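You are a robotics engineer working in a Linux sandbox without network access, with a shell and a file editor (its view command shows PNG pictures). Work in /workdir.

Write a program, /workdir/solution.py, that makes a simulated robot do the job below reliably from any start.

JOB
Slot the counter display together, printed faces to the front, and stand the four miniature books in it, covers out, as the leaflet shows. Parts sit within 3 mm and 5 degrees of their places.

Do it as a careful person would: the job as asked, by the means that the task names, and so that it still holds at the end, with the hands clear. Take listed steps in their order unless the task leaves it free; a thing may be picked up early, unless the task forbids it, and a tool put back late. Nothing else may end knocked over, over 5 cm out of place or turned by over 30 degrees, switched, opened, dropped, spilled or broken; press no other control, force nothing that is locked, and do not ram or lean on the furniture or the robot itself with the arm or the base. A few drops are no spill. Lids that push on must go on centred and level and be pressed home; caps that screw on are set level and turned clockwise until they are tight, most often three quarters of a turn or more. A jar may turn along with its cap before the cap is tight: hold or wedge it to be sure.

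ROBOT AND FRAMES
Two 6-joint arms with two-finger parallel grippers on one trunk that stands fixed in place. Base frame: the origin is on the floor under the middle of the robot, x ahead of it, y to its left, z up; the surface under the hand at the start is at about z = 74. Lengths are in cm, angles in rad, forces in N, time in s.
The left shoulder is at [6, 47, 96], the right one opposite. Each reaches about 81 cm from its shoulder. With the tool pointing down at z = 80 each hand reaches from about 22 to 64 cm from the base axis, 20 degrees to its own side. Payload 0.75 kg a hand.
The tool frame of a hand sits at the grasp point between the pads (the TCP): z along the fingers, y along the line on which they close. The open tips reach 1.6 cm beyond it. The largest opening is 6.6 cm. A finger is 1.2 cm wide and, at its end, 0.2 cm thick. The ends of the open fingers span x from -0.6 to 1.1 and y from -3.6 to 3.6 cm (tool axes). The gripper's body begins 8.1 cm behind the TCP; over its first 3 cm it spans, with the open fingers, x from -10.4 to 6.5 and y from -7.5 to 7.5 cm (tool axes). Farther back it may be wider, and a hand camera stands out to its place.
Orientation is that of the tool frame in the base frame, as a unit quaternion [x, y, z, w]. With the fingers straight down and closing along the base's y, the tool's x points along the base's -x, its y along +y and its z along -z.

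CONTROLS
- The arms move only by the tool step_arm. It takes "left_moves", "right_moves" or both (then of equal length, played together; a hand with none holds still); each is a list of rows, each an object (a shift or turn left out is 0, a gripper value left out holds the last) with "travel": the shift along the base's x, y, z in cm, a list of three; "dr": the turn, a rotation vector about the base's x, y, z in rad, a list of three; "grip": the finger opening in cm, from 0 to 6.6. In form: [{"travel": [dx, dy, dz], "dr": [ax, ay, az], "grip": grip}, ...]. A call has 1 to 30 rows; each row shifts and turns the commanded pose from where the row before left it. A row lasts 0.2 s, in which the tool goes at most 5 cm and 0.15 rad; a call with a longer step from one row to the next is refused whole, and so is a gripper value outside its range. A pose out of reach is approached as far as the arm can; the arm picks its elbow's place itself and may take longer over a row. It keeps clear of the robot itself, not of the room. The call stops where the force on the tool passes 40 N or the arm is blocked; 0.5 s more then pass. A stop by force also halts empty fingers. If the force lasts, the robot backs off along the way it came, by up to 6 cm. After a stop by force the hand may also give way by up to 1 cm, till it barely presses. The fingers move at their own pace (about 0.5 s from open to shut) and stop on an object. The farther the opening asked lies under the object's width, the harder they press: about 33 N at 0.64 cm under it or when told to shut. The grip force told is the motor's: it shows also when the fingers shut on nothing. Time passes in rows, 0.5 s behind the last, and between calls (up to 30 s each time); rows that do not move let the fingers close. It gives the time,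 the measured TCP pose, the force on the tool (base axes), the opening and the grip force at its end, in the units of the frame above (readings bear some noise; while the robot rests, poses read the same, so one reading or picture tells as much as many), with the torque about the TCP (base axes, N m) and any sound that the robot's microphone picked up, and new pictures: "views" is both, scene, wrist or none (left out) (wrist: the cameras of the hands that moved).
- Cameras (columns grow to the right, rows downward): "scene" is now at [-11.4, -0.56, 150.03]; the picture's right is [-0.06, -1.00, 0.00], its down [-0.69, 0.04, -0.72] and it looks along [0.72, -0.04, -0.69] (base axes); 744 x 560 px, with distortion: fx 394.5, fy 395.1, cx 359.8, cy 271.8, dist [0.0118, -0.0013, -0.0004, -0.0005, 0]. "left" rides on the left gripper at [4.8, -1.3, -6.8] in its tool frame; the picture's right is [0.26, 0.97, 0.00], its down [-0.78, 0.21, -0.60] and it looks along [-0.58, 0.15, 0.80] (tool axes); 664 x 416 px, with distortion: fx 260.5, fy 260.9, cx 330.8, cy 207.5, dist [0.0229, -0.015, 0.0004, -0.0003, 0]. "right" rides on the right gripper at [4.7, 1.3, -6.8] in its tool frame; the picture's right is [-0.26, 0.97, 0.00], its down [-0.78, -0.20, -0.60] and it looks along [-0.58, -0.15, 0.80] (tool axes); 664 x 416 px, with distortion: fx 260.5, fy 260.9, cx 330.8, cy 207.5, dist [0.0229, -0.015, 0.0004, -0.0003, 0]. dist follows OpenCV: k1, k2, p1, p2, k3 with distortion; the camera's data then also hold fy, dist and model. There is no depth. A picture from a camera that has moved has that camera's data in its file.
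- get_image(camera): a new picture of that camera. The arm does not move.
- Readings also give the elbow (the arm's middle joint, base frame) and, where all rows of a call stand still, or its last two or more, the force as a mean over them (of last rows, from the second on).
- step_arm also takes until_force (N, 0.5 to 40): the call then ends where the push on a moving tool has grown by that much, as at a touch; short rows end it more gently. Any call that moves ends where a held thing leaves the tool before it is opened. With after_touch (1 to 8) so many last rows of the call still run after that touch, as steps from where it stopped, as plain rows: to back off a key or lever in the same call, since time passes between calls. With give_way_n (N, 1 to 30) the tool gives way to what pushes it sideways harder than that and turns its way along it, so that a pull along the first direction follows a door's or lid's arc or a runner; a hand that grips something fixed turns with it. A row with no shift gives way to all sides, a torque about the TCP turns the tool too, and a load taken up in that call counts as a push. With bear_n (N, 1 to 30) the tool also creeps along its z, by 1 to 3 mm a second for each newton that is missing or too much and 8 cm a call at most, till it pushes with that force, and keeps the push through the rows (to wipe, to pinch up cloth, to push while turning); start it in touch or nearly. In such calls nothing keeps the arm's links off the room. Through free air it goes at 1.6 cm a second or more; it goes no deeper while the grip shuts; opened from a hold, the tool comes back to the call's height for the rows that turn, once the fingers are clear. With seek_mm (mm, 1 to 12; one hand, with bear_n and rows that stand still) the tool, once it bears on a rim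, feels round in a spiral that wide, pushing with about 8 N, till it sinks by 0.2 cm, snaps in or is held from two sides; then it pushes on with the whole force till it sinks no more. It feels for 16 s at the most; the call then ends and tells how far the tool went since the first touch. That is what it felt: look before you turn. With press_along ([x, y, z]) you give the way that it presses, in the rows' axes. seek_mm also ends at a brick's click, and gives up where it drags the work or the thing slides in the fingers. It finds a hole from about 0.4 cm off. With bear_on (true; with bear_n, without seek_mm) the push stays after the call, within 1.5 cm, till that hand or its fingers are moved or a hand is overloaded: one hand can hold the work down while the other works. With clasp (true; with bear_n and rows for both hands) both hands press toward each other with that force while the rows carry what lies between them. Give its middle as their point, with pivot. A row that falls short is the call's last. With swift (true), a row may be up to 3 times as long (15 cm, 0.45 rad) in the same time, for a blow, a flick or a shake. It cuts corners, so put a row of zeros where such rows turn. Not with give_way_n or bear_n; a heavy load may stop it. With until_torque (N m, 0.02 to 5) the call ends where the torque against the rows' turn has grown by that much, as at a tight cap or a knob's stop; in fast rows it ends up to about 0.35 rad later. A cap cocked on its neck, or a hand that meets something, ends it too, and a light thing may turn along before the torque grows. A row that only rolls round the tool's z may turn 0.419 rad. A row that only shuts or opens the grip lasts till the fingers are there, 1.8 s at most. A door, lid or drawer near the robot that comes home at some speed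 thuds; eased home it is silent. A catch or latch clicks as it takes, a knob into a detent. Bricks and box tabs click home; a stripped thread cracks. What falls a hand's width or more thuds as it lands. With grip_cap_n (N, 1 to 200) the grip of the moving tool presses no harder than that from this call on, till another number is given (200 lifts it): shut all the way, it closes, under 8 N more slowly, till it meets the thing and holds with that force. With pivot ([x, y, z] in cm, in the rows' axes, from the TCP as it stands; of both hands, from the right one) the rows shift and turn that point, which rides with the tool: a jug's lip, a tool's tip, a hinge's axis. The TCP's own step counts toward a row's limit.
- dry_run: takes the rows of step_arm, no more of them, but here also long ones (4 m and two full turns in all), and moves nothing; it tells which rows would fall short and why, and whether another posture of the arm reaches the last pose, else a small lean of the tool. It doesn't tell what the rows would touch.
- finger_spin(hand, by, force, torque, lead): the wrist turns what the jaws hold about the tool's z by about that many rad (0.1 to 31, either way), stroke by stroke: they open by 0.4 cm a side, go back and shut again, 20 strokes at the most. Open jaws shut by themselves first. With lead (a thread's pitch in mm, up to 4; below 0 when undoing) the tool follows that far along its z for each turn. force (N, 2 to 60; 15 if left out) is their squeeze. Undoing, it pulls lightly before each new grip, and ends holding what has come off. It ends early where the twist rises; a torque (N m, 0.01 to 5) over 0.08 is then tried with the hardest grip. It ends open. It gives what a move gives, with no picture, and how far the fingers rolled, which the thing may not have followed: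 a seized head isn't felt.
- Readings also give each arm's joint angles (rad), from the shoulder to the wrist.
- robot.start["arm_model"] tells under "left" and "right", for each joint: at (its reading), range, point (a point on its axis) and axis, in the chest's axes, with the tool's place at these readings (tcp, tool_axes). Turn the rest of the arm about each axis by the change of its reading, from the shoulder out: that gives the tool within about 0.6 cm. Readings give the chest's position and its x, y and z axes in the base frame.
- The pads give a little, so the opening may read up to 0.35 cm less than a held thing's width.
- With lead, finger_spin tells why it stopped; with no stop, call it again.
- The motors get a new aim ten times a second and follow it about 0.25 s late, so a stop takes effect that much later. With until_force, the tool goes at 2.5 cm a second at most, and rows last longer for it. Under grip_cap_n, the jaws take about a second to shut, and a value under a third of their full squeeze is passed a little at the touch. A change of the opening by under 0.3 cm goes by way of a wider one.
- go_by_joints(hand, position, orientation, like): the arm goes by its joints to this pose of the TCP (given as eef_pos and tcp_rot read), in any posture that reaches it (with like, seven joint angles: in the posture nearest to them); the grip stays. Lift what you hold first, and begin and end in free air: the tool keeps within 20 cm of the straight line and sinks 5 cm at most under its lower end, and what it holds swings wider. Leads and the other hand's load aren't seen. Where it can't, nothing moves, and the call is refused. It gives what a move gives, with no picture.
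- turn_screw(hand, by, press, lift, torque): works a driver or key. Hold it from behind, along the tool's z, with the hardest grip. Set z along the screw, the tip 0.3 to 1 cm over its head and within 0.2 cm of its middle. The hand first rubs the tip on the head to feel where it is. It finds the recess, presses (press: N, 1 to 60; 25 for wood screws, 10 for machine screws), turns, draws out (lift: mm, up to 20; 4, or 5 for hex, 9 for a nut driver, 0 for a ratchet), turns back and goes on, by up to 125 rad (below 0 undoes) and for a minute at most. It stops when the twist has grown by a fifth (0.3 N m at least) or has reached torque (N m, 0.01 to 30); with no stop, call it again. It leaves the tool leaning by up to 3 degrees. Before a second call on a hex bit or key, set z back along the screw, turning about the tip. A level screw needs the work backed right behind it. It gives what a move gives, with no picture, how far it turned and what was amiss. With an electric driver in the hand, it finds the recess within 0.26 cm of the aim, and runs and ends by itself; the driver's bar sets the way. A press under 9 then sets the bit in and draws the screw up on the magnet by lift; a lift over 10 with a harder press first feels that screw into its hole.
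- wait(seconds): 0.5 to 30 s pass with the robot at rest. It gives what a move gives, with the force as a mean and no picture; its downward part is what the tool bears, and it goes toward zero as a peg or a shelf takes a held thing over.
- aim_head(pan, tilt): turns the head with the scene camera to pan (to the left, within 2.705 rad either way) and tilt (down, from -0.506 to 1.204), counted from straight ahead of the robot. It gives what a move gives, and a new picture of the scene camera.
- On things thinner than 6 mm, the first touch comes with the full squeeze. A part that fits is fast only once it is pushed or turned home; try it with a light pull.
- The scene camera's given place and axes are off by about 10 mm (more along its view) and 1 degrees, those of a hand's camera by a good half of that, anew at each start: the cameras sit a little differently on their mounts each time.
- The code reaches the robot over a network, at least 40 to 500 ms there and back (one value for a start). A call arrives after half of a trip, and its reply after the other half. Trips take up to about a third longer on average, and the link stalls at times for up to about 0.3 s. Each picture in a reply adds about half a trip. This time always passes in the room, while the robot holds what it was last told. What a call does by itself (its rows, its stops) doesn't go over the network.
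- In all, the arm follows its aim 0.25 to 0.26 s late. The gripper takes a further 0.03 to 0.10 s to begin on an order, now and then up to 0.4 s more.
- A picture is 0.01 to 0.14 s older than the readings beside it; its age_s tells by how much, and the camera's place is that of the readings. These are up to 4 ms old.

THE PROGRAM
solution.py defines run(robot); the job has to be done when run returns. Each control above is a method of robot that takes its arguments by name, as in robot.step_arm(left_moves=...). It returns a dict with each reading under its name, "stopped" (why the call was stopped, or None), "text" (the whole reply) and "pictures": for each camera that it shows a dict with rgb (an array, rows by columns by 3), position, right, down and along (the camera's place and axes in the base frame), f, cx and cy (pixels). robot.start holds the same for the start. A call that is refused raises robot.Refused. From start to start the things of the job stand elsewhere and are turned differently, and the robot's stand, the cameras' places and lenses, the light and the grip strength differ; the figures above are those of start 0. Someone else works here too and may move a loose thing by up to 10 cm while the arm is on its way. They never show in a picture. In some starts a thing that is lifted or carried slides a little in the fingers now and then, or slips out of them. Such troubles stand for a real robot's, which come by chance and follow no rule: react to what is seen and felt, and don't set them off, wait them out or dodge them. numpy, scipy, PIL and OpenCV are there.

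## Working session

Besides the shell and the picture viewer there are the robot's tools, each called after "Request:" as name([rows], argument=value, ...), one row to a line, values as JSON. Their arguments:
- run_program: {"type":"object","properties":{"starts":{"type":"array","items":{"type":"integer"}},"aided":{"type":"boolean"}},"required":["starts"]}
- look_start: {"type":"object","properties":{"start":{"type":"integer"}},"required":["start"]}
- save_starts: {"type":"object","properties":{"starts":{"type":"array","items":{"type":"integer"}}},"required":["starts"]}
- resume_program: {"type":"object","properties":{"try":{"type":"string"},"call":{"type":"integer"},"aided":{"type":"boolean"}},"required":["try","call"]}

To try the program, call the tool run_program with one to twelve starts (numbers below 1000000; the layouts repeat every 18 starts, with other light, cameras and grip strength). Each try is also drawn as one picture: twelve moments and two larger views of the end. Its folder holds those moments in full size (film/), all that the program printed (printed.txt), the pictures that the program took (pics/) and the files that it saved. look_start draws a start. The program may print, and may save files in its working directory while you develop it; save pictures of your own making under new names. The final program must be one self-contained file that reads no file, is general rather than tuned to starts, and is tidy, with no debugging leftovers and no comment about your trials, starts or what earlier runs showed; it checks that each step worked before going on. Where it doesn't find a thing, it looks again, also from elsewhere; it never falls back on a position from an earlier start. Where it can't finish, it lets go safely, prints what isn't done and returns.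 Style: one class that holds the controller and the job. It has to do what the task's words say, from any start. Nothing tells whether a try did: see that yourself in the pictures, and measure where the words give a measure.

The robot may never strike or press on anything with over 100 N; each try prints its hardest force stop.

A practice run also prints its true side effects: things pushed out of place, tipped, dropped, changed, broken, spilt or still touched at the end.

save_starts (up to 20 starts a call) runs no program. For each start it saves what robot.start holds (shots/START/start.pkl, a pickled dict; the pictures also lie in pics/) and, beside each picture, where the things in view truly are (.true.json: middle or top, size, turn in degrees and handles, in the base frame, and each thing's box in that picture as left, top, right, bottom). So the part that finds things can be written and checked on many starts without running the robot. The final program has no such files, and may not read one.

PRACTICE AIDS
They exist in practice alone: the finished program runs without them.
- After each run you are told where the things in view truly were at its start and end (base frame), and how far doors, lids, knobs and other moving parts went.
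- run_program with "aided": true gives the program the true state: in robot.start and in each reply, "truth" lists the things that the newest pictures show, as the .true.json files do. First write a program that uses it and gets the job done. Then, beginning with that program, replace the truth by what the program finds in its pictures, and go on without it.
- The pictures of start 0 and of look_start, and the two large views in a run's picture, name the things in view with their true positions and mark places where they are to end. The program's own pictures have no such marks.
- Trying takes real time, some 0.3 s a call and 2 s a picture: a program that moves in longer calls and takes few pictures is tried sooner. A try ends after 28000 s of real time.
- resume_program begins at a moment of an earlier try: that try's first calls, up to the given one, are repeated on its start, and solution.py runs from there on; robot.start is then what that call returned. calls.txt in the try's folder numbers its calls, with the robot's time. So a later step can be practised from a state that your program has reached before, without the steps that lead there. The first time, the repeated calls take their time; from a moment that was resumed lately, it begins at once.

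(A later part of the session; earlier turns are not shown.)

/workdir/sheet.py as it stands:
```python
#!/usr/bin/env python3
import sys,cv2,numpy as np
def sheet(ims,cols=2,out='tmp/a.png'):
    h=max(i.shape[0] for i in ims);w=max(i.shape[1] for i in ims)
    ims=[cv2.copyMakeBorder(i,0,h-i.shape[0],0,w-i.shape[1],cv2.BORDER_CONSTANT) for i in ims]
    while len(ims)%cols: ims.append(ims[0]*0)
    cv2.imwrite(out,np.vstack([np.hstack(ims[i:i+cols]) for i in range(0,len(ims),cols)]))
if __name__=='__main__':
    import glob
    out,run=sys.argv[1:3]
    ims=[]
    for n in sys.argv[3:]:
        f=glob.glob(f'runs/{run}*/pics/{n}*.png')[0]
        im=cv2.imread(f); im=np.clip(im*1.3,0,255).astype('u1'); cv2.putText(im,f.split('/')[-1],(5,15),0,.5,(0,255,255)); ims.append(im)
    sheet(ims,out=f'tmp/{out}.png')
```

```bash
cd /workdir && sed -n 85,102p runs/037_start189/calls.txt | cut -c1-200; python3 sheet.py a 037_start189 081 112 113 115 116 127
```

```text
85 154.7 s get_image
86 155.8 s step_arm
87 156.8 s step_arm
88 158.6 s step_arm
89 158.7 s get_image
90 158.8 s get_image
91 161.4 s step_arm
92 165.6 s step_arm
93 165.6 s get_image
94 165.7 s get_image
95 169.7 s step_arm
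96 169.7 s get_image
97 169.8 s get_image
98 172.6 s step_arm
99 175.0 s step_arm
100 177.4 s step_arm
101 180.2 s step_arm
102 181.7 s wait
```

View /workdir/tmp/a.png

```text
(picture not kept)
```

```bash
cd /workdir && cat t72.py t79.py mock.py; cat d5.py build.py; ls shots
```

```text
"""replay of the pictures of an unaided try"""
from mock import *
class Pics(Assembler):
    def __init__(s,run):
        s.D=rundir(run); n=int(run.split('start')[1])
        d=pickle.load(open(f'/workdir/shots/{n}/start.pkl','rb'))
        s.true=truth_frames(json.load(open(f'/workdir/shots/{n}/pics/000_scene.true.json'))['things'])
        super().__init__(Record(start=d,Refused=ValueError,wait=lambda **k:None,aim_head=lambda **k:None,get_image=s.image))
        s.M={h.name:s.frames[h.eye].pose for h in s.hands.values()}
        s.files=sorted(glob.glob(s.D+'/pics/*.png')); s.at=1; s.seen=[]
    def note(s,r):
        if r: super().note(r)
    def peek(s,camera):
        f=next(f for f in s.files if int(f.split('/')[-1][:3])>s.at and camera in f.split('/')[-1])
        p={k:np.array(v) if isinstance(v,list) else v for k,v in json.load(open(f[:-3]+'json')).items()}
        if camera in HANDS:
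            h=s.hands[camera]; h.angles=backward(h.arm,camera_pose(p)@inverse(s.M[camera]))[0][0]; s.frames[camera].pose=s.tool_at(h,h.angles)[0]
        return f,p
    def image(s,camera):
        f,p=s.peek(camera); s.at=int(f.split('/')[-1][:3]); p['rgb']=cv2.imread(f)[...,::-1].copy(); return {'pictures':{camera:p}}
    def look(s,*c):
        for k in c: s.peek(k)
        s.views=super().look(*c); return s.views
    def play(s,h,path,gap=None,free=True):
        h.angles=path[-1]; h.gap=h.gap if gap is None else gap; s.frames[h.name].pose=s.tool_at(h,h.angles)[0]
    def err(s,n):
        return (s.pose(n)[:3,3]-s.true[n].pose[:3,3]).round(1),round(wrap(yaw_of(s.pose(n))-yaw_of(s.true[n].pose)))
    def count_votes(s,n,v):
        super().count_votes(n,v)
        if n in BOOKS: print('  ',s.at,'votes',n,v[:,0],'->',s.votes[n][0].round(2),'err',*s.err(n))
    def find(s,n,*a,**k):
        r=super().find(n,*a,**k); print(s.at,'find',n,r,*s.err(n)); return r
    def refit(s,v,names,*a,**k):
        r=super().refit(v,names,*a,**k); print(s.at,'refit',names[0],' '.join('%s %d/%.2f'%(n,r.count[n],r.share[n]) for n in r.count if n in BOOKS)); return r
if __name__=='__main__':
    m=Pics(sys.argv[1]); m.survey()
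    sheet([overlay(v,m.frames,600,'auto',list(BOOKS)) for v in m.views],3)
    pickle.dump((m.frames,m.votes,m.hands,m.whites,m.front,m.lenses),open('/workdir/tmp/p182.pkl','wb'))
from t72 import *
m=Pics('035_start173'); m.survey()
m.frames['plinth'].pose=shift(*(np.array([41.1,-5.6,74])+m.err('plinth')[0]*[1,1,0]))@turn(z=-148)
for n in ORDER[:3]: m.frames[n]=frame(SEATS[n],'plinth',m.shapes[n]); m.done.append(n)
h=m.hands['right']; g=m.grasp_for('back'); print(g.cost,carry(g.taking,[0,0,TIP]),g.taking[:3,2])
m.at=186; h.gap=2.2
for k in range(2): print(m.inspect('back','right','scene'),'tip',carry(inverse(m.pose('back'))@m.pose('right'),[0,0,TIP]))
h.gap=.2; h.held='back'; m.frames[h.hold].pose=shift(z=TIP-.3); m.frames['back'].parent=h.hold; m.frames['back'].pose=inverse(g.carrying@m.frames[h.hold].pose)
ims=[]
for k in range(6):
    m.inspect('back',*HANDS); o=inverse(m.seat('back'))@m.pose('back'); T=inverse(m.pose('back'))@m.pose('right')
    print(*m.offsets('back'),'lean',(rotvec(o)/DEG).round(1),'tip',carry(T,[0,0,TIP]),'y',T[:3,1],[(rotvec(inverse(SEATS[s])@m.frames[s].pose)[0]/DEG).round(1) for s in SIDES],m.offsets('step')[:,1])
    if k in(3,5): ims.append(overlay(m.views[0],m.frames,750,'auto',['back',*SIDES]))
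sheet(ims,2)
"""kinematic dry run of the plan on the true layouts"""
exec(open('/workdir/rp.py').read().split("if __name__")[0])
def truth_frames(things):
    fr={}
    for t in things:
        n=t['name']
        if 'book' in n: k=n.split()[0]; yaw=t['yaw']+90
        elif n in NAMES and NAMES[n] in STANDS+('step',): k=NAMES[n]; yaw=t['yaw']
        else: continue
        fr[k]=frame(shift(*t['centre'])@turn(z=yaw)@shift(z=-t['size'][2]/2),None,SH[k])
    for c,(h,p) in RACKS.items(): fr[c]=frame(p,h,SH[c])
    return fr
import collections; T=collections.Counter()
class Mock(Assembler):
    def __init__(s,n):
        d=pickle.load(open(f'/workdir/shots/{n}/start.pkl','rb'))
        super().__init__(Record(start=d,Refused=ValueError,wait=lambda **k:None)); s.rows=0; s.pics=0; s.out=[]
        s.frames.update(truth_frames(json.load(open(f'/workdir/shots/{n}/pics/000_scene.true.json'))['things']))
        s.votes={k:np.array([9.,9.]) for k in s.votes}; s.front=22.5 if n in(7,9) else 32.5 if n in(1,4,8,10,11,14) else 27.5
        for h in s.hands.values():
            v=develop(d['pictures'][h.name],np.ones(3)); s.lenses[h.name]=Record(size=v.size,focal=v.focal,centre=v.centre,dist=v.dist)
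            s.play(h,s.angles_for(h,shift(32,38*h.side,101)@turn(z=-62*h.side)@turn(y=-33)@DOWN)[0])
    def note(s,r):
        if r: super().note(r)
    def play(s,h,path,gap=None,free=True):
        s.rows+=len(path)+3; h.angles=path[-1]; h.gap=h.gap if gap is None else gap; s.frames[h.name].pose=s.tool_at(h,h.angles)[0]
    def send(s,h,aims,gap=None): s.rows+=len(aims)+2
    def stroke(s,h,start,end,*a,**k):
        s.play(h,s.path_for(h,[start,*line(start,end,.28)]))
    def route(s,*a):
        t=time.time(); r=super().route(*a); T['route']+=time.time()-t; return r
    def turn_book(s,n): s.out.append('TURN'); super().turn_book(n)
    def put(s,h,g):
        s.out.append('put %s %.0f'%((g[:2,3]-s.pose(h.held)[:2,3]).round(),yaw_of(g))); super().put(h,g)
    def expect(s,name,*c):
        s.inspect(name); s.pics+=len(c)
        if s.frames[name].parent=='plinth': s.frames[name].pose=SEATS[name]
    def likeliest(s,*a): pass
    def look(s,*a): pass
    def set_gap(s,h,g): h.gap=g if g>0 else h.width if s.width>2.4 else s.width
    def inspect(s,name,*c,**k):
        s.width=2.3 if name=='plinth' else 4 if name=='step' else 5.6 if name in BOOKS else .25; return True
    def choose(s,hand,name,*a,**k):
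        t=time.time(); g=super().choose(hand,name,*a,**k); T['choose']+=time.time()-t; return g
    def take(s,hand,name,g):
        s.out.append('%s:%.1f t%.0f'%(name[:4],g.cost,np.arccos(-g.taking[2,2])/DEG)); super().take(hand,name,g)
    def drag(s,path):
        y=yaw_of(s.pose('plinth')); super().drag(path); s.out.append('drag %.0f r%.1f'%(wrap(yaw_of(s.pose('plinth'))-y),s.plinth_room(path).min())+' f%.1f'%s.footing(path).min())
if __name__=='__main__':
    import traceback
    for n in map(int,sys.argv[2:] or range(18)):
        m=Mock(n); t=time.time()
        try: exec(sys.argv[1])
        except RuntimeError as e: m.out.append('FAIL %s @%s'%(e,[f.name for f in traceback.extract_tb(e.__traceback__)][2:]))
        print(n,m.pose('plinth')[:2,3],'%.0fs %dp %.0fcpu'%(m.rows*.2,m.pics,time.time()-t),' | '.join(m.out))
def print(*a):
    log('!!',*a); _print(*a)
    if sys.exc_info()[0]: log('!! at',[f.name for f in traceback.extract_tb(sys.exc_info()[2]) if f.name!='g'][1:])
def run(robot):
    try: Dev(robot).work()
    except Exception as e: log(traceback.format_exc()); _print(repr(e))
#!/usr/bin/env python3
"""build.py [dev script]: solution.py from src, with the dev harness if a script is named"""
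import glob,sys
s=''.join(open(f).read() for f in sorted(glob.glob('/workdir/src/[a-y]_*.py')))
if len(sys.argv)>1: s+='\n\n'+open('/workdir/harness.py').read()+'\n\n'+open(sys.argv[1]).read()
else: s+=open('/workdir/src/z_run.py').read()
compile(s,'solution.py','exec')
open('/workdir/solution.py','w').write(s)
0
1
10
11
12
13
14
15
16
17
173
182
2
3
4
5
6
7
8
9
```

```bash
cd /workdir && cat runs/037_start194/printed.txt; ls runs/037_start194/pics/*.png | xargs -n1 basename | tr '\n' ' ' | cut -c1200-3000; ls runs | grep 034; cat d7.py; cat harness.py
```

```text
Trouble: the plinth is not where it was
Trouble: the right arm was stopped: stopped in row 12 (right hand): the held thing left the tool; the commanded pose is now the measured one
Trouble: the middle is not to be seen
Trouble: the middle is not to be seen
Trouble: the middle is not to be seen
Trouble: the middle is not to be seen
Trouble: the middle is not to be seen
Trouble: the middle is not to be seen
Not in place: middle, lip, header, red, green, yellow, blue
eft.png 202_right.png 205_left.png 206_right.png 208_left.png 209_right.png 214_left.png 215_right.png 219_left.png 220_right.png 225_right.png 226_scene.png 228_right.png 229_scene.png 241_scene.png 242_left.png 243_right.png 246_scene.png 247_left.png 248_right.png 251_scene.png 252_left.png 253_right.png 257_scene.png 258_left.png 259_right.png 262_scene.png 263_left.png 264_right.png 267_scene.png 268_left.png 269_right.png 273_scene.png 274_left.png 275_right.png 278_scene.png 279_left.png 280_right.png 283_scene.png 284_left.png 285_right.png 289_scene.png 290_left.png 291_right.png 294_scene.png 295_left.png 296_right.png 299_scene.png 300_left.png 301_right.png 305_scene.png 306_left.png 307_right.png 310_scene.png 311_left.png 312_right.png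 315_scene.png 316_left.png 317_right.png 321_scene.png 322_left.png 323_right.png 326_scene.png 327_left.png 328_right.png 331_scene.png 332_left.png 333_right.png 
034_start160
034_start161
034_start162
034_start163
034_start164
034_start165
034_start166
034_start167
034_start168
034_start169
034_start170
034_start171
class Drop(Dev):
    cut=None
    def play(s,hand,path,gap=None,free=True):
        if s.cut is not None and hand.held:
            cut=min(s.cut,len(path)-3); s.cut=None
            super().play(hand,path[:cut+1]); n=hand.held; s.say('DROP',n,cut,len(path),(inverse(s.pose(RACKS[n][0])@RACKS[n][1])@s.pose(n))[:3,3])
            super().play(hand,path[cut+1:cut+3],1.5); s.set_gap(hand,0.0)
            raise EOFError
        super().play(hand,path,gap,free)
    def work(s):
        s.survey(); s.set_plinth(); rng=np.random.default_rng(int(s.robot.start['pictures']['scene']['rgb'].sum()))
        for names in (SIDES[:rng.integers(1,3)],(CROSSES+('header',))[:rng.integers(1,5)]):
            for n in names:
                hand=s.worker(n); s.take(hand,n,s.grasp_for(n))
                if n!=names[-1]:
                    s.travel(hand,s.tool_for(hand,shift(45,60*hand.side,75)@turn(z=yaw_of(s.pose(n))))); s.let_go(hand,2.2); s.frames[n].pose=shift(200,0,0); continue
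                s.cut=int(rng.integers(4,20))
                try: s.travel(hand,s.tool_for(hand,s.seat(n)@s.porch(n)))
                except EOFError: pass
                s.back_out(); s.frames[n].pose=shift(200,0,0)
                for h in s.hands.values(): s.park(h)
                s.refit(s.look('scene',*HANDS),sorted(s.things(),key=lambda n:n not in HOLDERS))
                s.say('LANDED',n,s.shots,[(t['centre'],t['yaw'],t['tilt']) for t in s.robot.truth if NAMES.get(t['name'])==n or n in SIDES and t['name']=='side panel'])
def run(robot):
    try: Drop(robot).work()
    except Exception as e: log(traceback.format_exc()); _print(repr(e))
import sys, pickle, glob, time, copy, os, traceback
np.set_printoptions(precision=2, suppress=True, linewidth=200)
NAMES={'display plinth':'plinth','front lip':'lip','middle panel':'middle','back panel':'back','card step':'step','header sign':'header','side panel holder':'side holder','cross panel holder':'cross holder'}
def untwist(pose): return np.concatenate([pose[:3, 3], rotvec(pose)])
REC=open('rec.pkl','wb')
def pack(r):
    r=dict(r); r['pictures']={c:dict(p,rgb=cv2.imencode('.png',p['rgb'])[1]) for c,p in (r.get('pictures') or {}).items()}
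    return r
class Tap:
    def __init__(s,robot): s.r=robot; s.start=robot.start; s.Refused=robot.Refused; s.n=0; s.last=robot.start; s.truth=[]; pickle.dump(('start',{},pack(robot.start)),REC)
    def __getattr__(s,k):
        f=getattr(s.r,k)
        def g(**kw):
            r=f(**kw); s.n+=1
            if 'left_joint angles' in r: s.last=r
            else: s.pic=r
            pickle.dump((k,kw,pack(r)),REC); REC.flush()
            if r.get('truth'): s.truth=r['truth']
            return r
        return g
LOG=open('log.txt','w'); _print=print
def log(*a):
    _print(*a,file=LOG); LOG.flush()
class Dev(Assembler):
    def __init__(s,robot):
        s.shots=0
        tap=Tap(robot)
        if robot.start['time']>0:
            ang=np.array(robot.start['left_joint angles']+robot.start['right_joint angles'])
            near=[f for f in glob.glob('/workdir/runs/*/ck_*.pkl') if abs(float(f.split('_')[-1][:-4])/robot.start['time']-1)<.05]
            f=min(near,key=lambda f:np.abs(pickle.load(open(f,'rb'))['_ang']-ang).max()); d=pickle.load(open(f,'rb'))
            print('resumed',f)
            s.__dict__.update(d); s.robot=tap; tap.n=d['_n']; s.shapes=make_shapes()
            for k,p in s.frames.items():
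                if p.shape: p.shape=s.shapes[k]
            s.note(robot.start)
        else: super().__init__(tap)
    def say(s,*a): log('[%d %.0fs]'%(s.robot.n,s.robot.last['time']),*a)
    def lite(s): return {k:frame(p.pose.copy(),p.parent,bool(p.shape)) for k,p in s.frames.items()}
    def checkpoint(s,tag):
        d={k:v for k,v in s.__dict__.items() if k not in('robot','shapes')}
        d['frames']=s.lite(); d['_n']=s.robot.n; d['_ang']=s.robot.last['left_joint angles']+s.robot.last['right_joint angles']
        pickle.dump(d,open('ck_%03d_%s_%.1f.pkl'%(s.robot.n,tag.replace(' ','-'),s.robot.last['time']),'wb'))
        s.say('== checkpoint',tag)
    def truth_of(s,name):
        c=[t for t in s.robot.truth if NAMES.get(t['name'],t['name'].split()[0])==name or (name in SIDES and t['name']=='side panel')]
        if not c: return None
        mid=s.pose(name)@shift(z=s.shapes[name].high[2]/2)
        return min(c,key=lambda t:np.linalg.norm(t['centre']-mid[:3,3]))
    def error(s,name,ref=None):
        t=s.truth_of(name)
        if not t: return '-'
        mid=s.pose(name)@shift(z=s.shapes[name].high[2]/2)
        e=mid[:3,3]-t['centre']; a=wrap(yaw_of(mid)-t['yaw']-(90 if name in SIDES+BOOKS else 0))
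        return '%s %.1f'%(e,a)
    def look(s,*c):
        views=super().look(*c)
        for v in views: v.call=s.robot.n
        return views
    def refit(s,views,names,*a,**k):
        before=s.lite(); t=time.time()
        r=super().refit(views,names,*a,**k)
        s.shots+=1
        s.say('  fit#%d'%s.shots,'+'.join(v.camera.split()[0] for v in views),' '.join('%s %d/%.2f'%(n,r.count[n],r.share[n]) for i,n in enumerate(names) if i==0 or r.count[n]>=25 and r.share[n]<.5),
              'moved',untwist(inverse(placed(before,names[0]))@s.pose(names[0]))*[1,1,1,1/DEG,1/DEG,1/DEG],'err',s.error(names[0]),'%.1fs'%(time.time()-t))
        V=[]
        for v in views:
            d={k:x for k,x in v.__dict__.items() if k not in('colours','maps','rgb','hidden')}
            d['png']=cv2.imencode('.png',v.rgb.astype('u1'))[1]; d['hid']=cv2.imencode('.png',v.hidden)[1]; V.append(d)
        pickle.dump(dict(views=V,before=before,after=s.lite(),names=names,args=(a,k),truth=s.robot.truth),open('fit_%03d.pkl'%s.shots,'wb'))
        return r
    def stock(s):
        for n in s.things(): s.say('   ',n,s.pose(n)[:3,3],round(yaw_of(s.pose(n))),'err',s.error(n),s.votes.get(n,''))
    def stroke(s,hand,start,end,point=(0,0,TIP),free=True):
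        super().stroke(hand,start,end,point,free)
        ax=s.seat(hand.held) if hand.held else end
        d=(carry(s.pose(hand.name),point)-carry(end,point))@ax[:3,:3]
        s.say('   stroke' if free else '   THRUST',hand.name[0],'miss',d,'rot',(rotvec(s.pose(hand.name)[:3,:3]@end[:3,:3].T)@ax[:3,:3]/DEG).round(1))
    def set_gap(s,hand,gap):
        super().set_gap(hand,gap); s.say('  gap',hand.name,gap,'->',hand.gap)
    def take(s,hand,name,g):
        s.say('TAKE',name,'cost %.1f tilt %.0f'%(g.cost,np.arccos(-(s.pose(name)@g.taking)[2,2])/DEG),'across %.1f'%s.span(name,g.taking)[0],'up',s.pose(name)[2,:3]); super().take(hand,name,g)
    def drag(s,path):
        s.say('DRAG',s.pose('plinth')[:2,3],round(yaw_of(s.pose('plinth'))),'to',path[-1][:2,3]); super().drag(path)
    def true_offset(s,name):
        t,p=s.truth_of(name),s.truth_of('plinth')
        if not t or not p: return '-'
        P=shift(*p['centre'])@turn(z=p['yaw'])@shift(z=-1)
        c=carry(inverse(P@SEATS[name]),t['centre'])-[0,0,s.shapes[name].high[2]/2]
        return '%s yaw %.0f tilt %s'%(c,wrap(t['yaw']+(90 if name in SIDES+BOOKS else 0)-yaw_of(P@SEATS[name])),t['tilt'])
    def report(s,name,tag):
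        o=inverse(s.seat(name))@s.pose(name); h=s.shapes[name].high[2]/2
        s.say(tag,name,'ends',*s.offsets(name),'lean %.1f'%(rotvec(o)/DEG)[0],'mid',carry(o,[0,0,h])-[0,0,h],'true',s.true_offset(name),'Fz',s.robot.last[s.worker(name).name+'_force'][2])
    def line_up(s,hand,*a):
        super().line_up(hand,*a); s.report(hand.held,' LINED')
    def slide(s,hand,pose,*a,**k):
        super().slide(hand,pose,*a,**k)
        if hand.held=="step" and s.entering("step"): s.say("   slid",*s.offsets("step"),"miss",difference(s.pose(hand.name),pose)*[1,1,1,57,57,57])
    def reckon_aim(s,hand,lag):
        a=hand.aim.copy(); super().reckon_aim(hand,lag)
        if np.abs(a-hand.aim).max()>.002: s.say("   reckon",hand.name,((hand.aim-a)*1000).round())
    def wiggle(s,hand,*a):
        super().wiggle(hand,*a); s.say('   wiggle',a[1],*(s.offsets(hand.held) if hand.held else ()))
    def push(s,hand,start,end,*a):
        r=super().push(hand,start,end,*a); s.report(hand.held,' PUSHED to %.2f'%end); return r
    def survey(s):
        if s.robot.start['time']==0:
            super().survey(); s.stock()
    def set_plinth(s):
        super().set_plinth(); s.checkpoint('plinth')
    def take_stock(s):
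        s.say('RECOVER'); super().take_stock(); s.stock()
    def check_facing(s,name):
        v=s.votes[name]; super().check_facing(name); (v==s.votes[name]).all() or s.say('  facing',name,v,s.votes[name],s.error(name),'up',s.pose(name)[2,:3])
    def put(s,hand,goal):
        s.say('PUT',hand.held,goal[:3,3],round(yaw_of(goal)),'up',goal[2,:3]); super().put(hand,goal)
    def fit_in(s,name):
        super().fit_in(name); s.report(name,'FREE fault %.2f'%s.fault(name)); s.checkpoint(name)
    def review(s):
        super().review()
        for n in BOOKS: s.report(n,'REVIEW fault %.2f'%s.fault(n))
    def withdraw(s):
        super().withdraw(); s.look('scene')
        for n in ORDER:
            if n in s.frames and s.frames[n].parent=='plinth': s.say('END',n,'fault %.2f'%s.fault(n),'true',s.true_offset(n))
```

View /workdir/runs/037_start194/film.png

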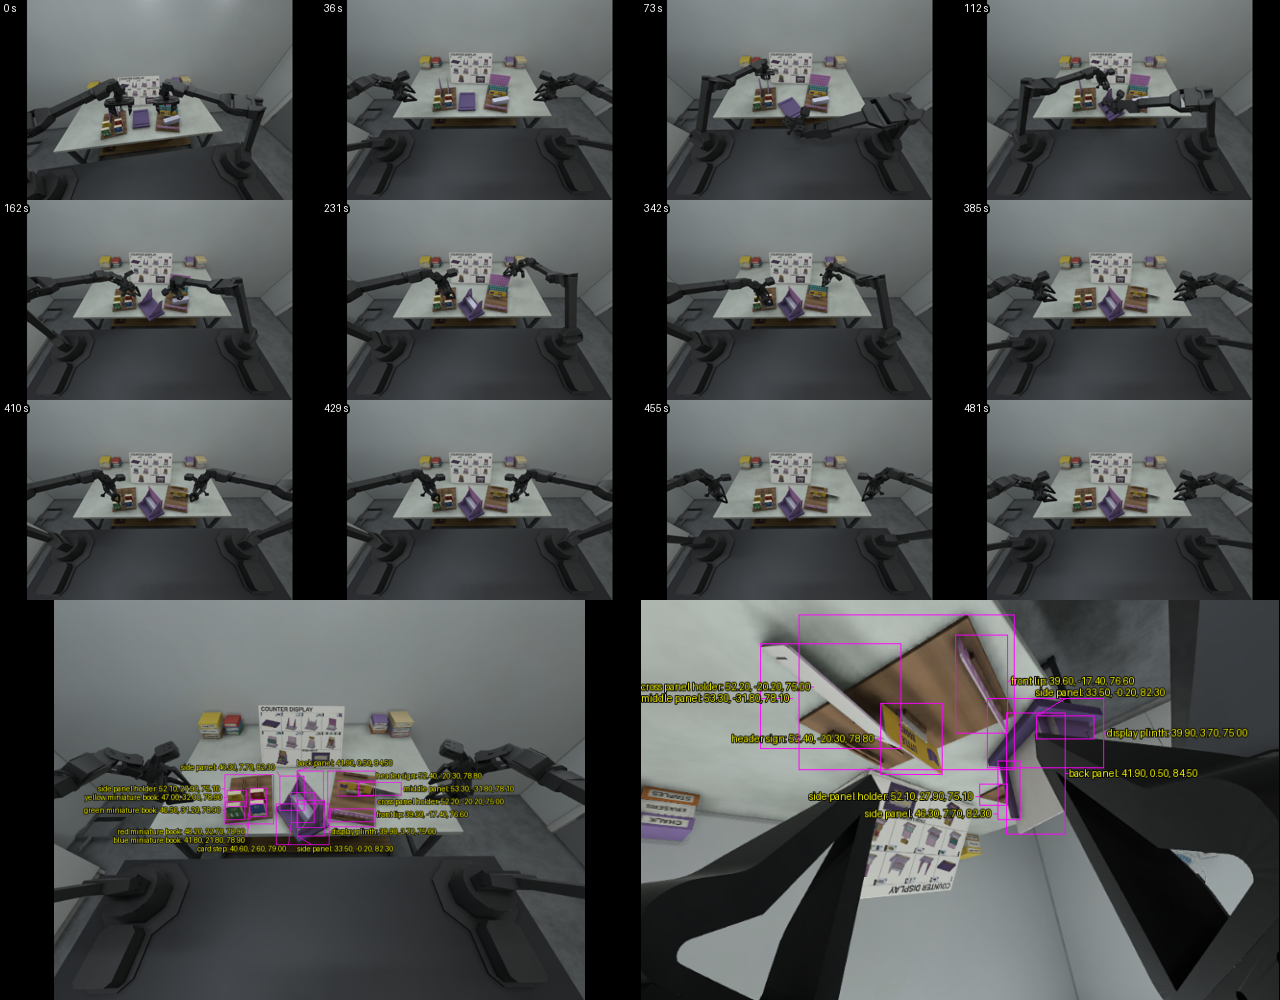

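```bash
cd /workdir && grep -h -E "LANDED|DROP" runs/034_*/log.txt | cut -c1-170; cat src/d_arm.py | head -130; cat src/c_fit.py
```

```text
[85 173s] DROP right side 5 31 [ -0.74 -10.33   5.03]
[95 185s] LANDED right side 15 [([50.7, 23.5, 76.3], 150.0, 90), ([45.4, 60.2, 81.7], -92.0, 0)]
[118 236s] DROP middle 18 68 [ 2.21  1.68 13.4 ]
[128 248s] LANDED middle 20 [([58.1, -25.0, 76.4], -22.0, 90)]
[38 69s] DROP left side 8 25 [ -3.73 -17.2    8.93]
[49 85s] LANDED left side 7 [([52.5, 27.9, 82.5], -84.0, 3), ([55.3, 9.7, 74.1], 15.0, 90)]
[85 151s] DROP lip 11 70 [-8.48 -1.63 13.04]
[95 163s] LANDED lip 14 [([35.4, -23.3, 75.6], -46.0, 69)]
[70 143s] DROP right side 7 32 [ 4.64 -5.97 11.95]
[81 161s] LANDED right side 12 [([70.3, 22.5, 74.1], -91.0, 90)]
[131 261s] DROP header 7 15 [-12.68  -2.5   11.57]
[141 272s] LANDED header 21 [([44.3, -16.3, 78.0], -145.0, 0)]
[69 157s] DROP right side 8 28 [-4.2  -7.55 14.91]
[79 170s] LANDED right side 12 [([66.1, 31.9, 75.6], 4.0, 101), ([45.1, 59.9, 81.7], -96.0, 0)]
[103 230s] DROP middle 19 71 [-12.92  -1.81  11.99]
[113 243s] LANDED middle 17 [([60.2, -6.3, 74.7], -44.0, 92)]
[69 141s] DROP right side 19 31 [ -7.06 -20.48   8.48]
[79 152s] LANDED right side 12 [([49.4, 5.4, 75.4], -110.0, 81)]
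[102 197s] DROP middle 17 62 [-10.57   0.58   5.26]
[112 207s] LANDED middle 17 [([50.1, -25.5, 74.1], 7.0, 90)]
[39 79s] DROP left side 6 33 [-1.66 -6.35  4.82]
[50 96s] LANDED left side 7 [([59.8, 14.6, 82.5], -100.0, 3), ([57.3, -5.4, 74.5], 80.0, 93)]
[77 158s] DROP middle 19 65 [ 0.63  0.96 13.03]
[87 170s] LANDED middle 12 [([63.6, -30.8, 76.1], -4.0, 90)]
[72 169s] DROP right side 4 27 [-1.76 -4.23 10.09]
[82 182s] LANDED right side 12 [([50.2, 10.0, 75.6], 91.0, 101)]
[92 207s] DROP back 4 64 [-2.22  1.74  3.29]
[102 221s] LANDED back 15 [([61.5, -33.4, 77.8], -83.0, 64)]
[36 63s] DROP left side 10 19 [ -4.23 -17.48   5.84]
[47 79s] LANDED left side 7 [([51.6, 26.9, 82.5], -95.0, 3), ([50.4, 9.5, 74.1], 136.0, 90)]
[85 152s] DROP lip 19 71 [-10.33  -1.23  11.83]
[95 163s] LANDED lip 14 [([32.1, -19.4, 74.6], -11.0, 98)]
[55 103s] DROP left side 13 22 [  0.91 -22.46  12.57]
[66 120s] LANDED left side 10 [([47.6, 22.1, 82.5], -93.0, 3), ([58.8, -7.9, 74.1], -117.0, 90)]
[103 190s] DROP lip 10 68 [-8.7 -2.  12.5]
[113 202s] LANDED lip 17 [([23.6, -27.7, 74.4], -22.0, 85)]
[67 138s] DROP right side 18 32 [ -1.75 -21.27   9.24]
[77 150s] LANDED right side 12 [([57.3, 10.1, 74.8], -102.0, 85), ([49.2, 72.1, 0.1], -108.0, 90)]
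[115 228s] DROP lip 5 68 [ 0.27  0.04 11.15]
[125 241s] LANDED lip 19 [([37.8, -30.8, 75.2], -80.0, 128)]


# ---------------------------------------------------------------- arms

MOTORS = [0, 1, 3, 4, 5, 6]


def forward(arm, angles):
    """The tool's poses, and the poses of the six links, for rows of joint angles."""
    angles = np.atleast_2d(angles)
    pose, links = np.eye(4), []
    for axis, point, angle in zip(arm.axes, arm.points, angles.T):
        step = np.tile(np.eye(4), (len(angle), 1, 1))
        step[:, :3, :3] = Rotation.from_rotvec(np.outer(angle, axis)).as_matrix()
        step[:, :3, 3] = point - step[:, :3, :3] @ point
        pose = pose @ step
        links.append(pose)
    return pose @ arm.tool, links


def make_arm(model, chest):
    """The arm's geometry with all joints at zero."""
    axes = np.array(model["axis"], float)[MOTORS]
    tool = shift(*np.add(model["tcp"], chest))
    tool[:3, :3] = Rotation.from_matrix(np.transpose(model["tool_axes"])).as_matrix()
    arm = Record(axes=axes / np.linalg.norm(axes, axis=1, keepdims=True), tool=tool,
                 points=np.array(model["point"], float)[MOTORS] + chest)
    tools, links = forward(arm, -np.array(model["at"])[MOTORS])
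    return Record(tool=tools[0], limits=np.array(model["range"])[MOTORS],
                  axes=np.array([link[0, :3, :3] @ axis for link, axis in zip(links, arm.axes)]),
                  points=np.array([carry(link[0], point) for link, point in zip(links, arm.points)]))


def backward(arm, poses):
    """Joint angles for poses of the tool, and how far (cm) they are from any limit."""
    poses = np.reshape(poses, (-1, 4, 4))
    shoulder, elbow, wrist = arm.points[[1, 2, 4]]
    ahead = np.append((wrist - shoulder)[:2], 0) / np.hypot(*(wrist - shoulder)[:2])
    left = np.cross([0, 0, 1], ahead)
    upper, fore = (complex(part @ ahead, part[2]) for part in (elbow - shoulder, wrist - elbow))
    to = poses[:, :3] @ np.append(carry(inverse(arm.tool), wrist), 1) - shoulder
    far = np.linalg.norm(to, axis=1)
    bend = -np.arccos(np.clip((far ** 2 - abs(upper) ** 2 - abs(fore) ** 2) / (2 * abs(upper * fore)), -1, 1))
    rise = np.arcsin(to[:, 2] / far) - np.angle(abs(upper) + abs(fore) * np.exp(1j * bend))
    angles = np.zeros((len(poses), 6))
    angles[:, 0] = np.arctan2(to @ left, to @ ahead) * np.sign(arm.axes[0, 2])
    angles[:, 1] = (np.angle(upper) - rise) * np.sign(arm.axes[1] @ left)
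    angles[:, 2] = (np.angle(fore / upper) - bend) * np.sign(arm.axes[2] @ left)
    basis = np.c_[np.cross(arm.axes[4], arm.axes[3]), arm.axes[4], arm.axes[3]]
    forearm = forward(arm, angles)[1][2][:, :3, :3]
    rest = basis.T @ forearm.transpose(0, 2, 1) @ poses[:, :3, :3] @ arm.tool[:3, :3].T @ basis
    angles[:, 3] = np.arctan2(rest[:, 1, 2], rest[:, 0, 2])
    angles[:, 4] = np.arccos(np.clip(rest[:, 2, 2], -1, 1))
    angles[:, 5] = np.arctan2(rest[:, 2, 1], -rest[:, 2, 0]) * np.sign(arm.axes[5] @ arm.axes[3])
    low = np.maximum(arm.limits[:, 0], [-9, -9, -9, -1.9, 0.2, -9])
    high = np.minimum(arm.limits[:, 1], [9, 9, 9, 1.9, 9, 9])
    room = 25 * np.minimum(angles - low, high - angles).min(1)
    return angles, np.minimum(room, abs(upper) + abs(fore) - far)


def jacobian(arm, angles):
    """How the tool shifts and turns, in the base's axes, with each joint."""
    tools, links = forward(arm, angles)
    axes = np.array([link[0, :3, :3] @ axis for link, axis in zip(links, arm.axes)])
    points = np.array([carry(link[0], point) for link, point in zip(links, arm.points)])
    return np.vstack([np.cross(axes, tools[0, :3, 3] - points).T, axes.T])


def friction(arm, angles):
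    """For rows of angles, what each joint's aim needs against sag, and half the span in which friction holds it."""
    wrist = forward(arm, angles)[1][2][:, :2] @ np.append(arm.points[4], 1)
    lever = np.outer(np.linalg.norm(wrist - arm.points[1, :2], axis=1), [0, 1, 0, 0, 0, 0])
    return (([0, 0, -9, 0, 2, 0] - 0.41 * lever) / 1000,
            np.maximum([2.5, -2.5, 7, 3, 4, 2.5] + 0.36 * lever, 2.5) / 1000)


def difference(pose, other):
    """The shift and turn, in the base's axes, that take the other pose to this one."""
    return np.concatenate([pose[:3, 3] - other[:3, 3], rotvec(pose[:3, :3] @ other[:3, :3].T)])


def displaced(poses, six):
    """Poses shifted, and turned about their own origins, in the base's axes."""
    poses = np.array(poses)
    poses[..., :3, :3] = twist(six)[:3, :3] @ poses[..., :3, :3]
    poses[..., :3, 3] += six[:3]
    return poses


def line(start, end, pace):
    """Poses along a straight line, its start left out, at most pace (cm) apart."""
    six = difference(end, start)
    count = int(max(np.linalg.norm(six[:3]), 25 * np.linalg.norm(six[3:])) / pace) + 1
    return np.array([displaced(start, six * (step + 1) / count) for step in range(count)])


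def limb_boxes(arm, angles):
    """Boxes, as pose and two corners, around the upper arm and the forearm."""
    links = forward(arm, angles)[1]
    boxes = []
    for link, start, end, thick in ((1, 1, 2, 5.0), (2, 2, 4, 3.5)):
        along = arm.points[end] - arm.points[start]
        length = np.linalg.norm(along)
        pose = shift(*arm.points[start])
        pose[:3, :3] = np.c_[along / length, arm.axes[1], np.cross(along / length, arm.axes[1])]
        boxes.append((links[link][0] @ pose, np.array([-3, -4, -thick]), np.array([length + 2, 4, thick])))
    return boxes


def box_corners(box):
    pose, low, high = box
    return carry(pose, corners(*zip(low, high)))


def box_distance(poses, points, box):
    """For each pose, how far points that ride on it stay outside a box; below zero inside."""
    pose, low, high = box
    local = (inverse(pose)[:3] @ poses).astype(np.float32)
    local[..., 3] -= (low + high) / 2
    spots = local.transpose(1, 0, 2).reshape(-1, 4) @ np.c_[points, np.ones(len(points))].T.astype(np.float32)
    beyond = np.abs(spots.reshape(3, len(poses), -1)) - ((high - low) / 2).astype(np.float32)[:, None, None]
    deepest = beyond.max(0).min(1)
    beyond = np.maximum(beyond, 0, out=beyond)
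    return np.sqrt(np.einsum("ipn,ipn->pn", beyond, beyond).min(1)) + np.minimum(deepest, 0)


def box_skin(low, high, pitch):
    """Points all over the faces of a box."""
    points = corners(*(np.linspace(a, b, int((b - a) / pitch) + 2) for a, b in zip(low, high)))
    return points[np.any(np.isclose(points, low) | np.isclose(points, high), axis=1)]


# ---------------------------------------------------------------- fitting

def frame(pose, parent=None, shape=None):
    return Record(pose=pose, parent=parent, shape=shape)


def lineage(frames, name):
    return [] if name is None else [name] + lineage(frames, frames[name].parent)


def placed(frames, name):
    """The pose of a frame in the base's axes."""
    return np.eye(4) if name is None else placed(frames, frames[name].parent) @ frames[name].pose


def attach(frames, name, parent):
    frames[name].pose = inverse(placed(frames, parent)) @ placed(frames, name)
    frames[name].parent = parent


def bodies_before(frames, camera, but=()):
    """The shapes of the things, with their poses in a camera's axes."""
    return {name: (part.shape, inverse(camera) @ placed(frames, name))
            for name, part in frames.items() if part.shape and name not in but}


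def slopes_of(frames, view, edges, free):
    """Pixels that each edge point moves along its normal with the free frames."""
    camera = placed(frames, view.camera)
    pull, spots = edge_pull(view, camera, edges.points, edges.normal), carry(camera, edges.points)
    names, owner = np.unique(edges.name, return_inverse=True)
    slopes = [np.zeros((len(pull), 0))]
    for name in free:
        pose = placed(frames, name)
        moved = np.array([name in lineage(frames, other) for other in names], float)[owner]
        moved -= name in lineage(frames, view.camera)
        slopes += [part @ pose[:3, :3] * moved[:, None] for part in (pull, np.cross(spots - pose[:3, 3], pull))]
    return np.hstack(slopes)


def measure(frames, view, wanted, free, doubt, pitch):
    """Looks for the edges of the wanted things in one picture.

    doubt is a square root of the covariance of the free frames.  Where a hand
    is what is wanted, it is the outline of the camera's own fingers."""
    camera = placed(frames, view.camera)
    if wanted[0] in HANDS:
        edges, scores = finger_edges(view, inverse(frames[view.camera].pose), wanted[0]), finger_scores
    else:
        edges, scores = visible_edges(view, camera, bodies_before(frames, camera), wanted, pitch), edge_scores
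    if not len(edges.name):
        return None
    slopes = slopes_of(frames, view, edges, free)
    reach = np.clip(2.5 * np.percentile(np.linalg.norm(slopes @ doubt, axis=1), 90) + 3, 4, 80)
    steps = np.arange(-np.ceil(3 * reach / view.aside) - 4, np.ceil(3 * reach / view.aside) + 5) * view.aside / 3
    pixels = project(view, edges.points)[:, None] + steps[:, None] * edges.normal[:, None]
    score = scores(view, edges, pixels) * within(view, pixels[:, 4:-4], 1)
    places, worth = edge_peaks(view, pixels, steps[4:-4], score)
    _, line, count = np.unique(edges.line, return_inverse=True, return_counts=True)
    return Record(name=edges.name, slopes=slopes, steps=steps[4:-4], score=score, places=places,
                  worth=worth, weight=1 / np.sqrt(1 + count[line] / 4))


def rough_step(sights, step, offset, doubt, random):
    """Adds to a step, within doubt, what puts most edge points on edges, by ever narrower sampling."""
    rows = [np.abs(sight.slopes @ doubt).max(1) > 0.1 for sight in sights]
    parts = [(sight.slopes[chosen], sight.score[chosen].astype(np.float32), sight.weight[chosen], sight.steps)
             for sight, chosen in zip(sights, rows) if chosen.any()]
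    if not parts:
        return step
    _, sizes, modes = np.linalg.svd(np.vstack([part[0] for part in parts]) @ doubt, full_matrices=False)
    modes = modes[sizes / np.sqrt(sum(map(np.sum, rows))) > 0.25]
    if not len(modes):
        return step
    doubt = doubt @ modes.T

    def merit(draws, root):
        total = -0.5 * ((draws + offset @ modes.T) ** 2).sum(1)
        for slopes, score, weight, steps in parts:
            stride = steps[1] - steps[0]
            blur = np.clip(0.3 * np.median(np.linalg.norm(slopes @ doubt @ root, axis=1)), 0.7, 5) / stride
            wide = cv2.GaussianBlur(cv2.dilate(score, np.ones((1, 2 * int(blur) + 1))), (6 * int(blur) + 3, 1), blur)
            columns = ((slopes @ doubt @ draws.T + (slopes @ step - steps[0])[:, None]) / stride).astype(np.float32)
            lines = np.repeat(np.arange(len(score), dtype=np.float32)[:, None], len(draws), 1)
            total += weight @ cv2.remap(wide, columns, lines, cv2.INTER_LINEAR)
        return total

    ends = [np.zeros(len(modes))]
    for width in (1.4, 0.9, 0.4):
        mean, root = ends[0], np.eye(len(modes)) * width
        for _ in range(3 + len(modes)):
            draws = mean + random.standard_normal((40 + 50 * len(modes), len(modes))) @ root.T
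            draws[0] = mean
            best = draws[np.argsort(-merit(draws, root))[:6 + 3 * len(modes)]]
            mean = best[:len(best) // 2].mean(0)
            root = np.linalg.cholesky(0.8 * np.cov(best.T).reshape(len(modes), -1) + 0.2 * root @ root.T)
        ends.append(mean)
    return step + doubt @ ends[np.argmax(merit(np.array(ends), 0 * root))]


def fine_step(sights, offset, sigma, widths):
    """The least-squares step onto the nearest edges, and its covariance."""
    slopes, places, worth, weight = (np.concatenate([getattr(sight, key) for sight in sights])
                                     for key in ("slopes", "places", "worth", "weight"))
    slopes = slopes * sigma
    step = np.zeros(len(sigma))
    for width in widths:
        share = worth * np.exp(-0.5 * ((places - (slopes @ step)[:, None]) / width) ** 2)
        share /= share.sum(1, keepdims=True) + 0.08
        trust = (share * worth).sum(1) * weight ** 2 / (0.6 * width) ** 2
        aim = (share * places).sum(1) / (share.sum(1) + 1e-9)
        normal = slopes.T @ (slopes * trust[:, None]) + np.eye(len(sigma))
        step = np.linalg.solve(normal, slopes.T @ (trust * aim) - offset)
    return step * sigma, np.linalg.inv(normal) * np.outer(sigma, sigma)


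def fit(frames, views, wanted, free, rough=(1.0, 0.4), pitch=7):
    """Moves the free frames till the wanted things lie on their edges in the pictures.

    free gives each frame's standard deviations about its own axes.  The result
    tells for each thing how many edge points should show, and what share does,
    in all pictures together and in the best one."""
    sigma = np.concatenate([np.maximum(free[name], 1e-6) for name in free])
    first = {name: frames[name].pose for name in free}
    moved, covariance = np.zeros(len(sigma)), np.diag(sigma ** 2)
    random = np.random.default_rng(0)
    stages = list(rough) + [(2.0, 1.6, 1.3, 1.1), (1.2, 1.0, 0.8, 0.8), (0.8, 0.7, 0.7)]
    for stage in stages:
        doubt = np.diag(sigma) * (stage if np.isscalar(stage) else 0)
        sights = [measure(frames, view, wanted, free, doubt, pitch * (1.5 if np.isscalar(stage) else 1))
                  for view in views]
        sights = [sight for sight in sights if sight]
        if not sights:
            nothing = dict.fromkeys(wanted, 0)
            return Record(count=nothing, share=nothing, best=nothing, sigma=free)
        if np.isscalar(stage):
            step = np.zeros(len(sigma))
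            for own in np.arange(len(sigma)).reshape(-1, 6):
                step = rough_step(sights, step, (moved / sigma)[own] * stage, doubt[:, own], random)
        else:
            step, covariance = fine_step(sights, moved / sigma, sigma, stage)
        moved += step
        for name, six in zip(free, moved.reshape(-1, 6)):
            frames[name].pose = first[name] @ twist(six)
    result = Record(count={}, share={}, best={}, sigma=dict(zip(free, np.sqrt(np.diag(covariance)).reshape(-1, 6))))
    worths = [(sight.worth * (np.abs(sight.places - (sight.slopes @ step)[:, None]) < 1.3)).max(1) for sight in sights]
    for name in wanted:
        counts = np.array([np.sum(sight.name == name) for sight in sights])
        hits = np.array([np.minimum(worth[sight.name == name] / 0.4, 1).sum() for sight, worth in zip(sights, worths)])
        result.count[name], result.share[name] = counts.sum(), hits.sum() / max(counts.sum(), 1)
        result.best[name] = np.max(hits / np.maximum(counts, 25))
    return result
```

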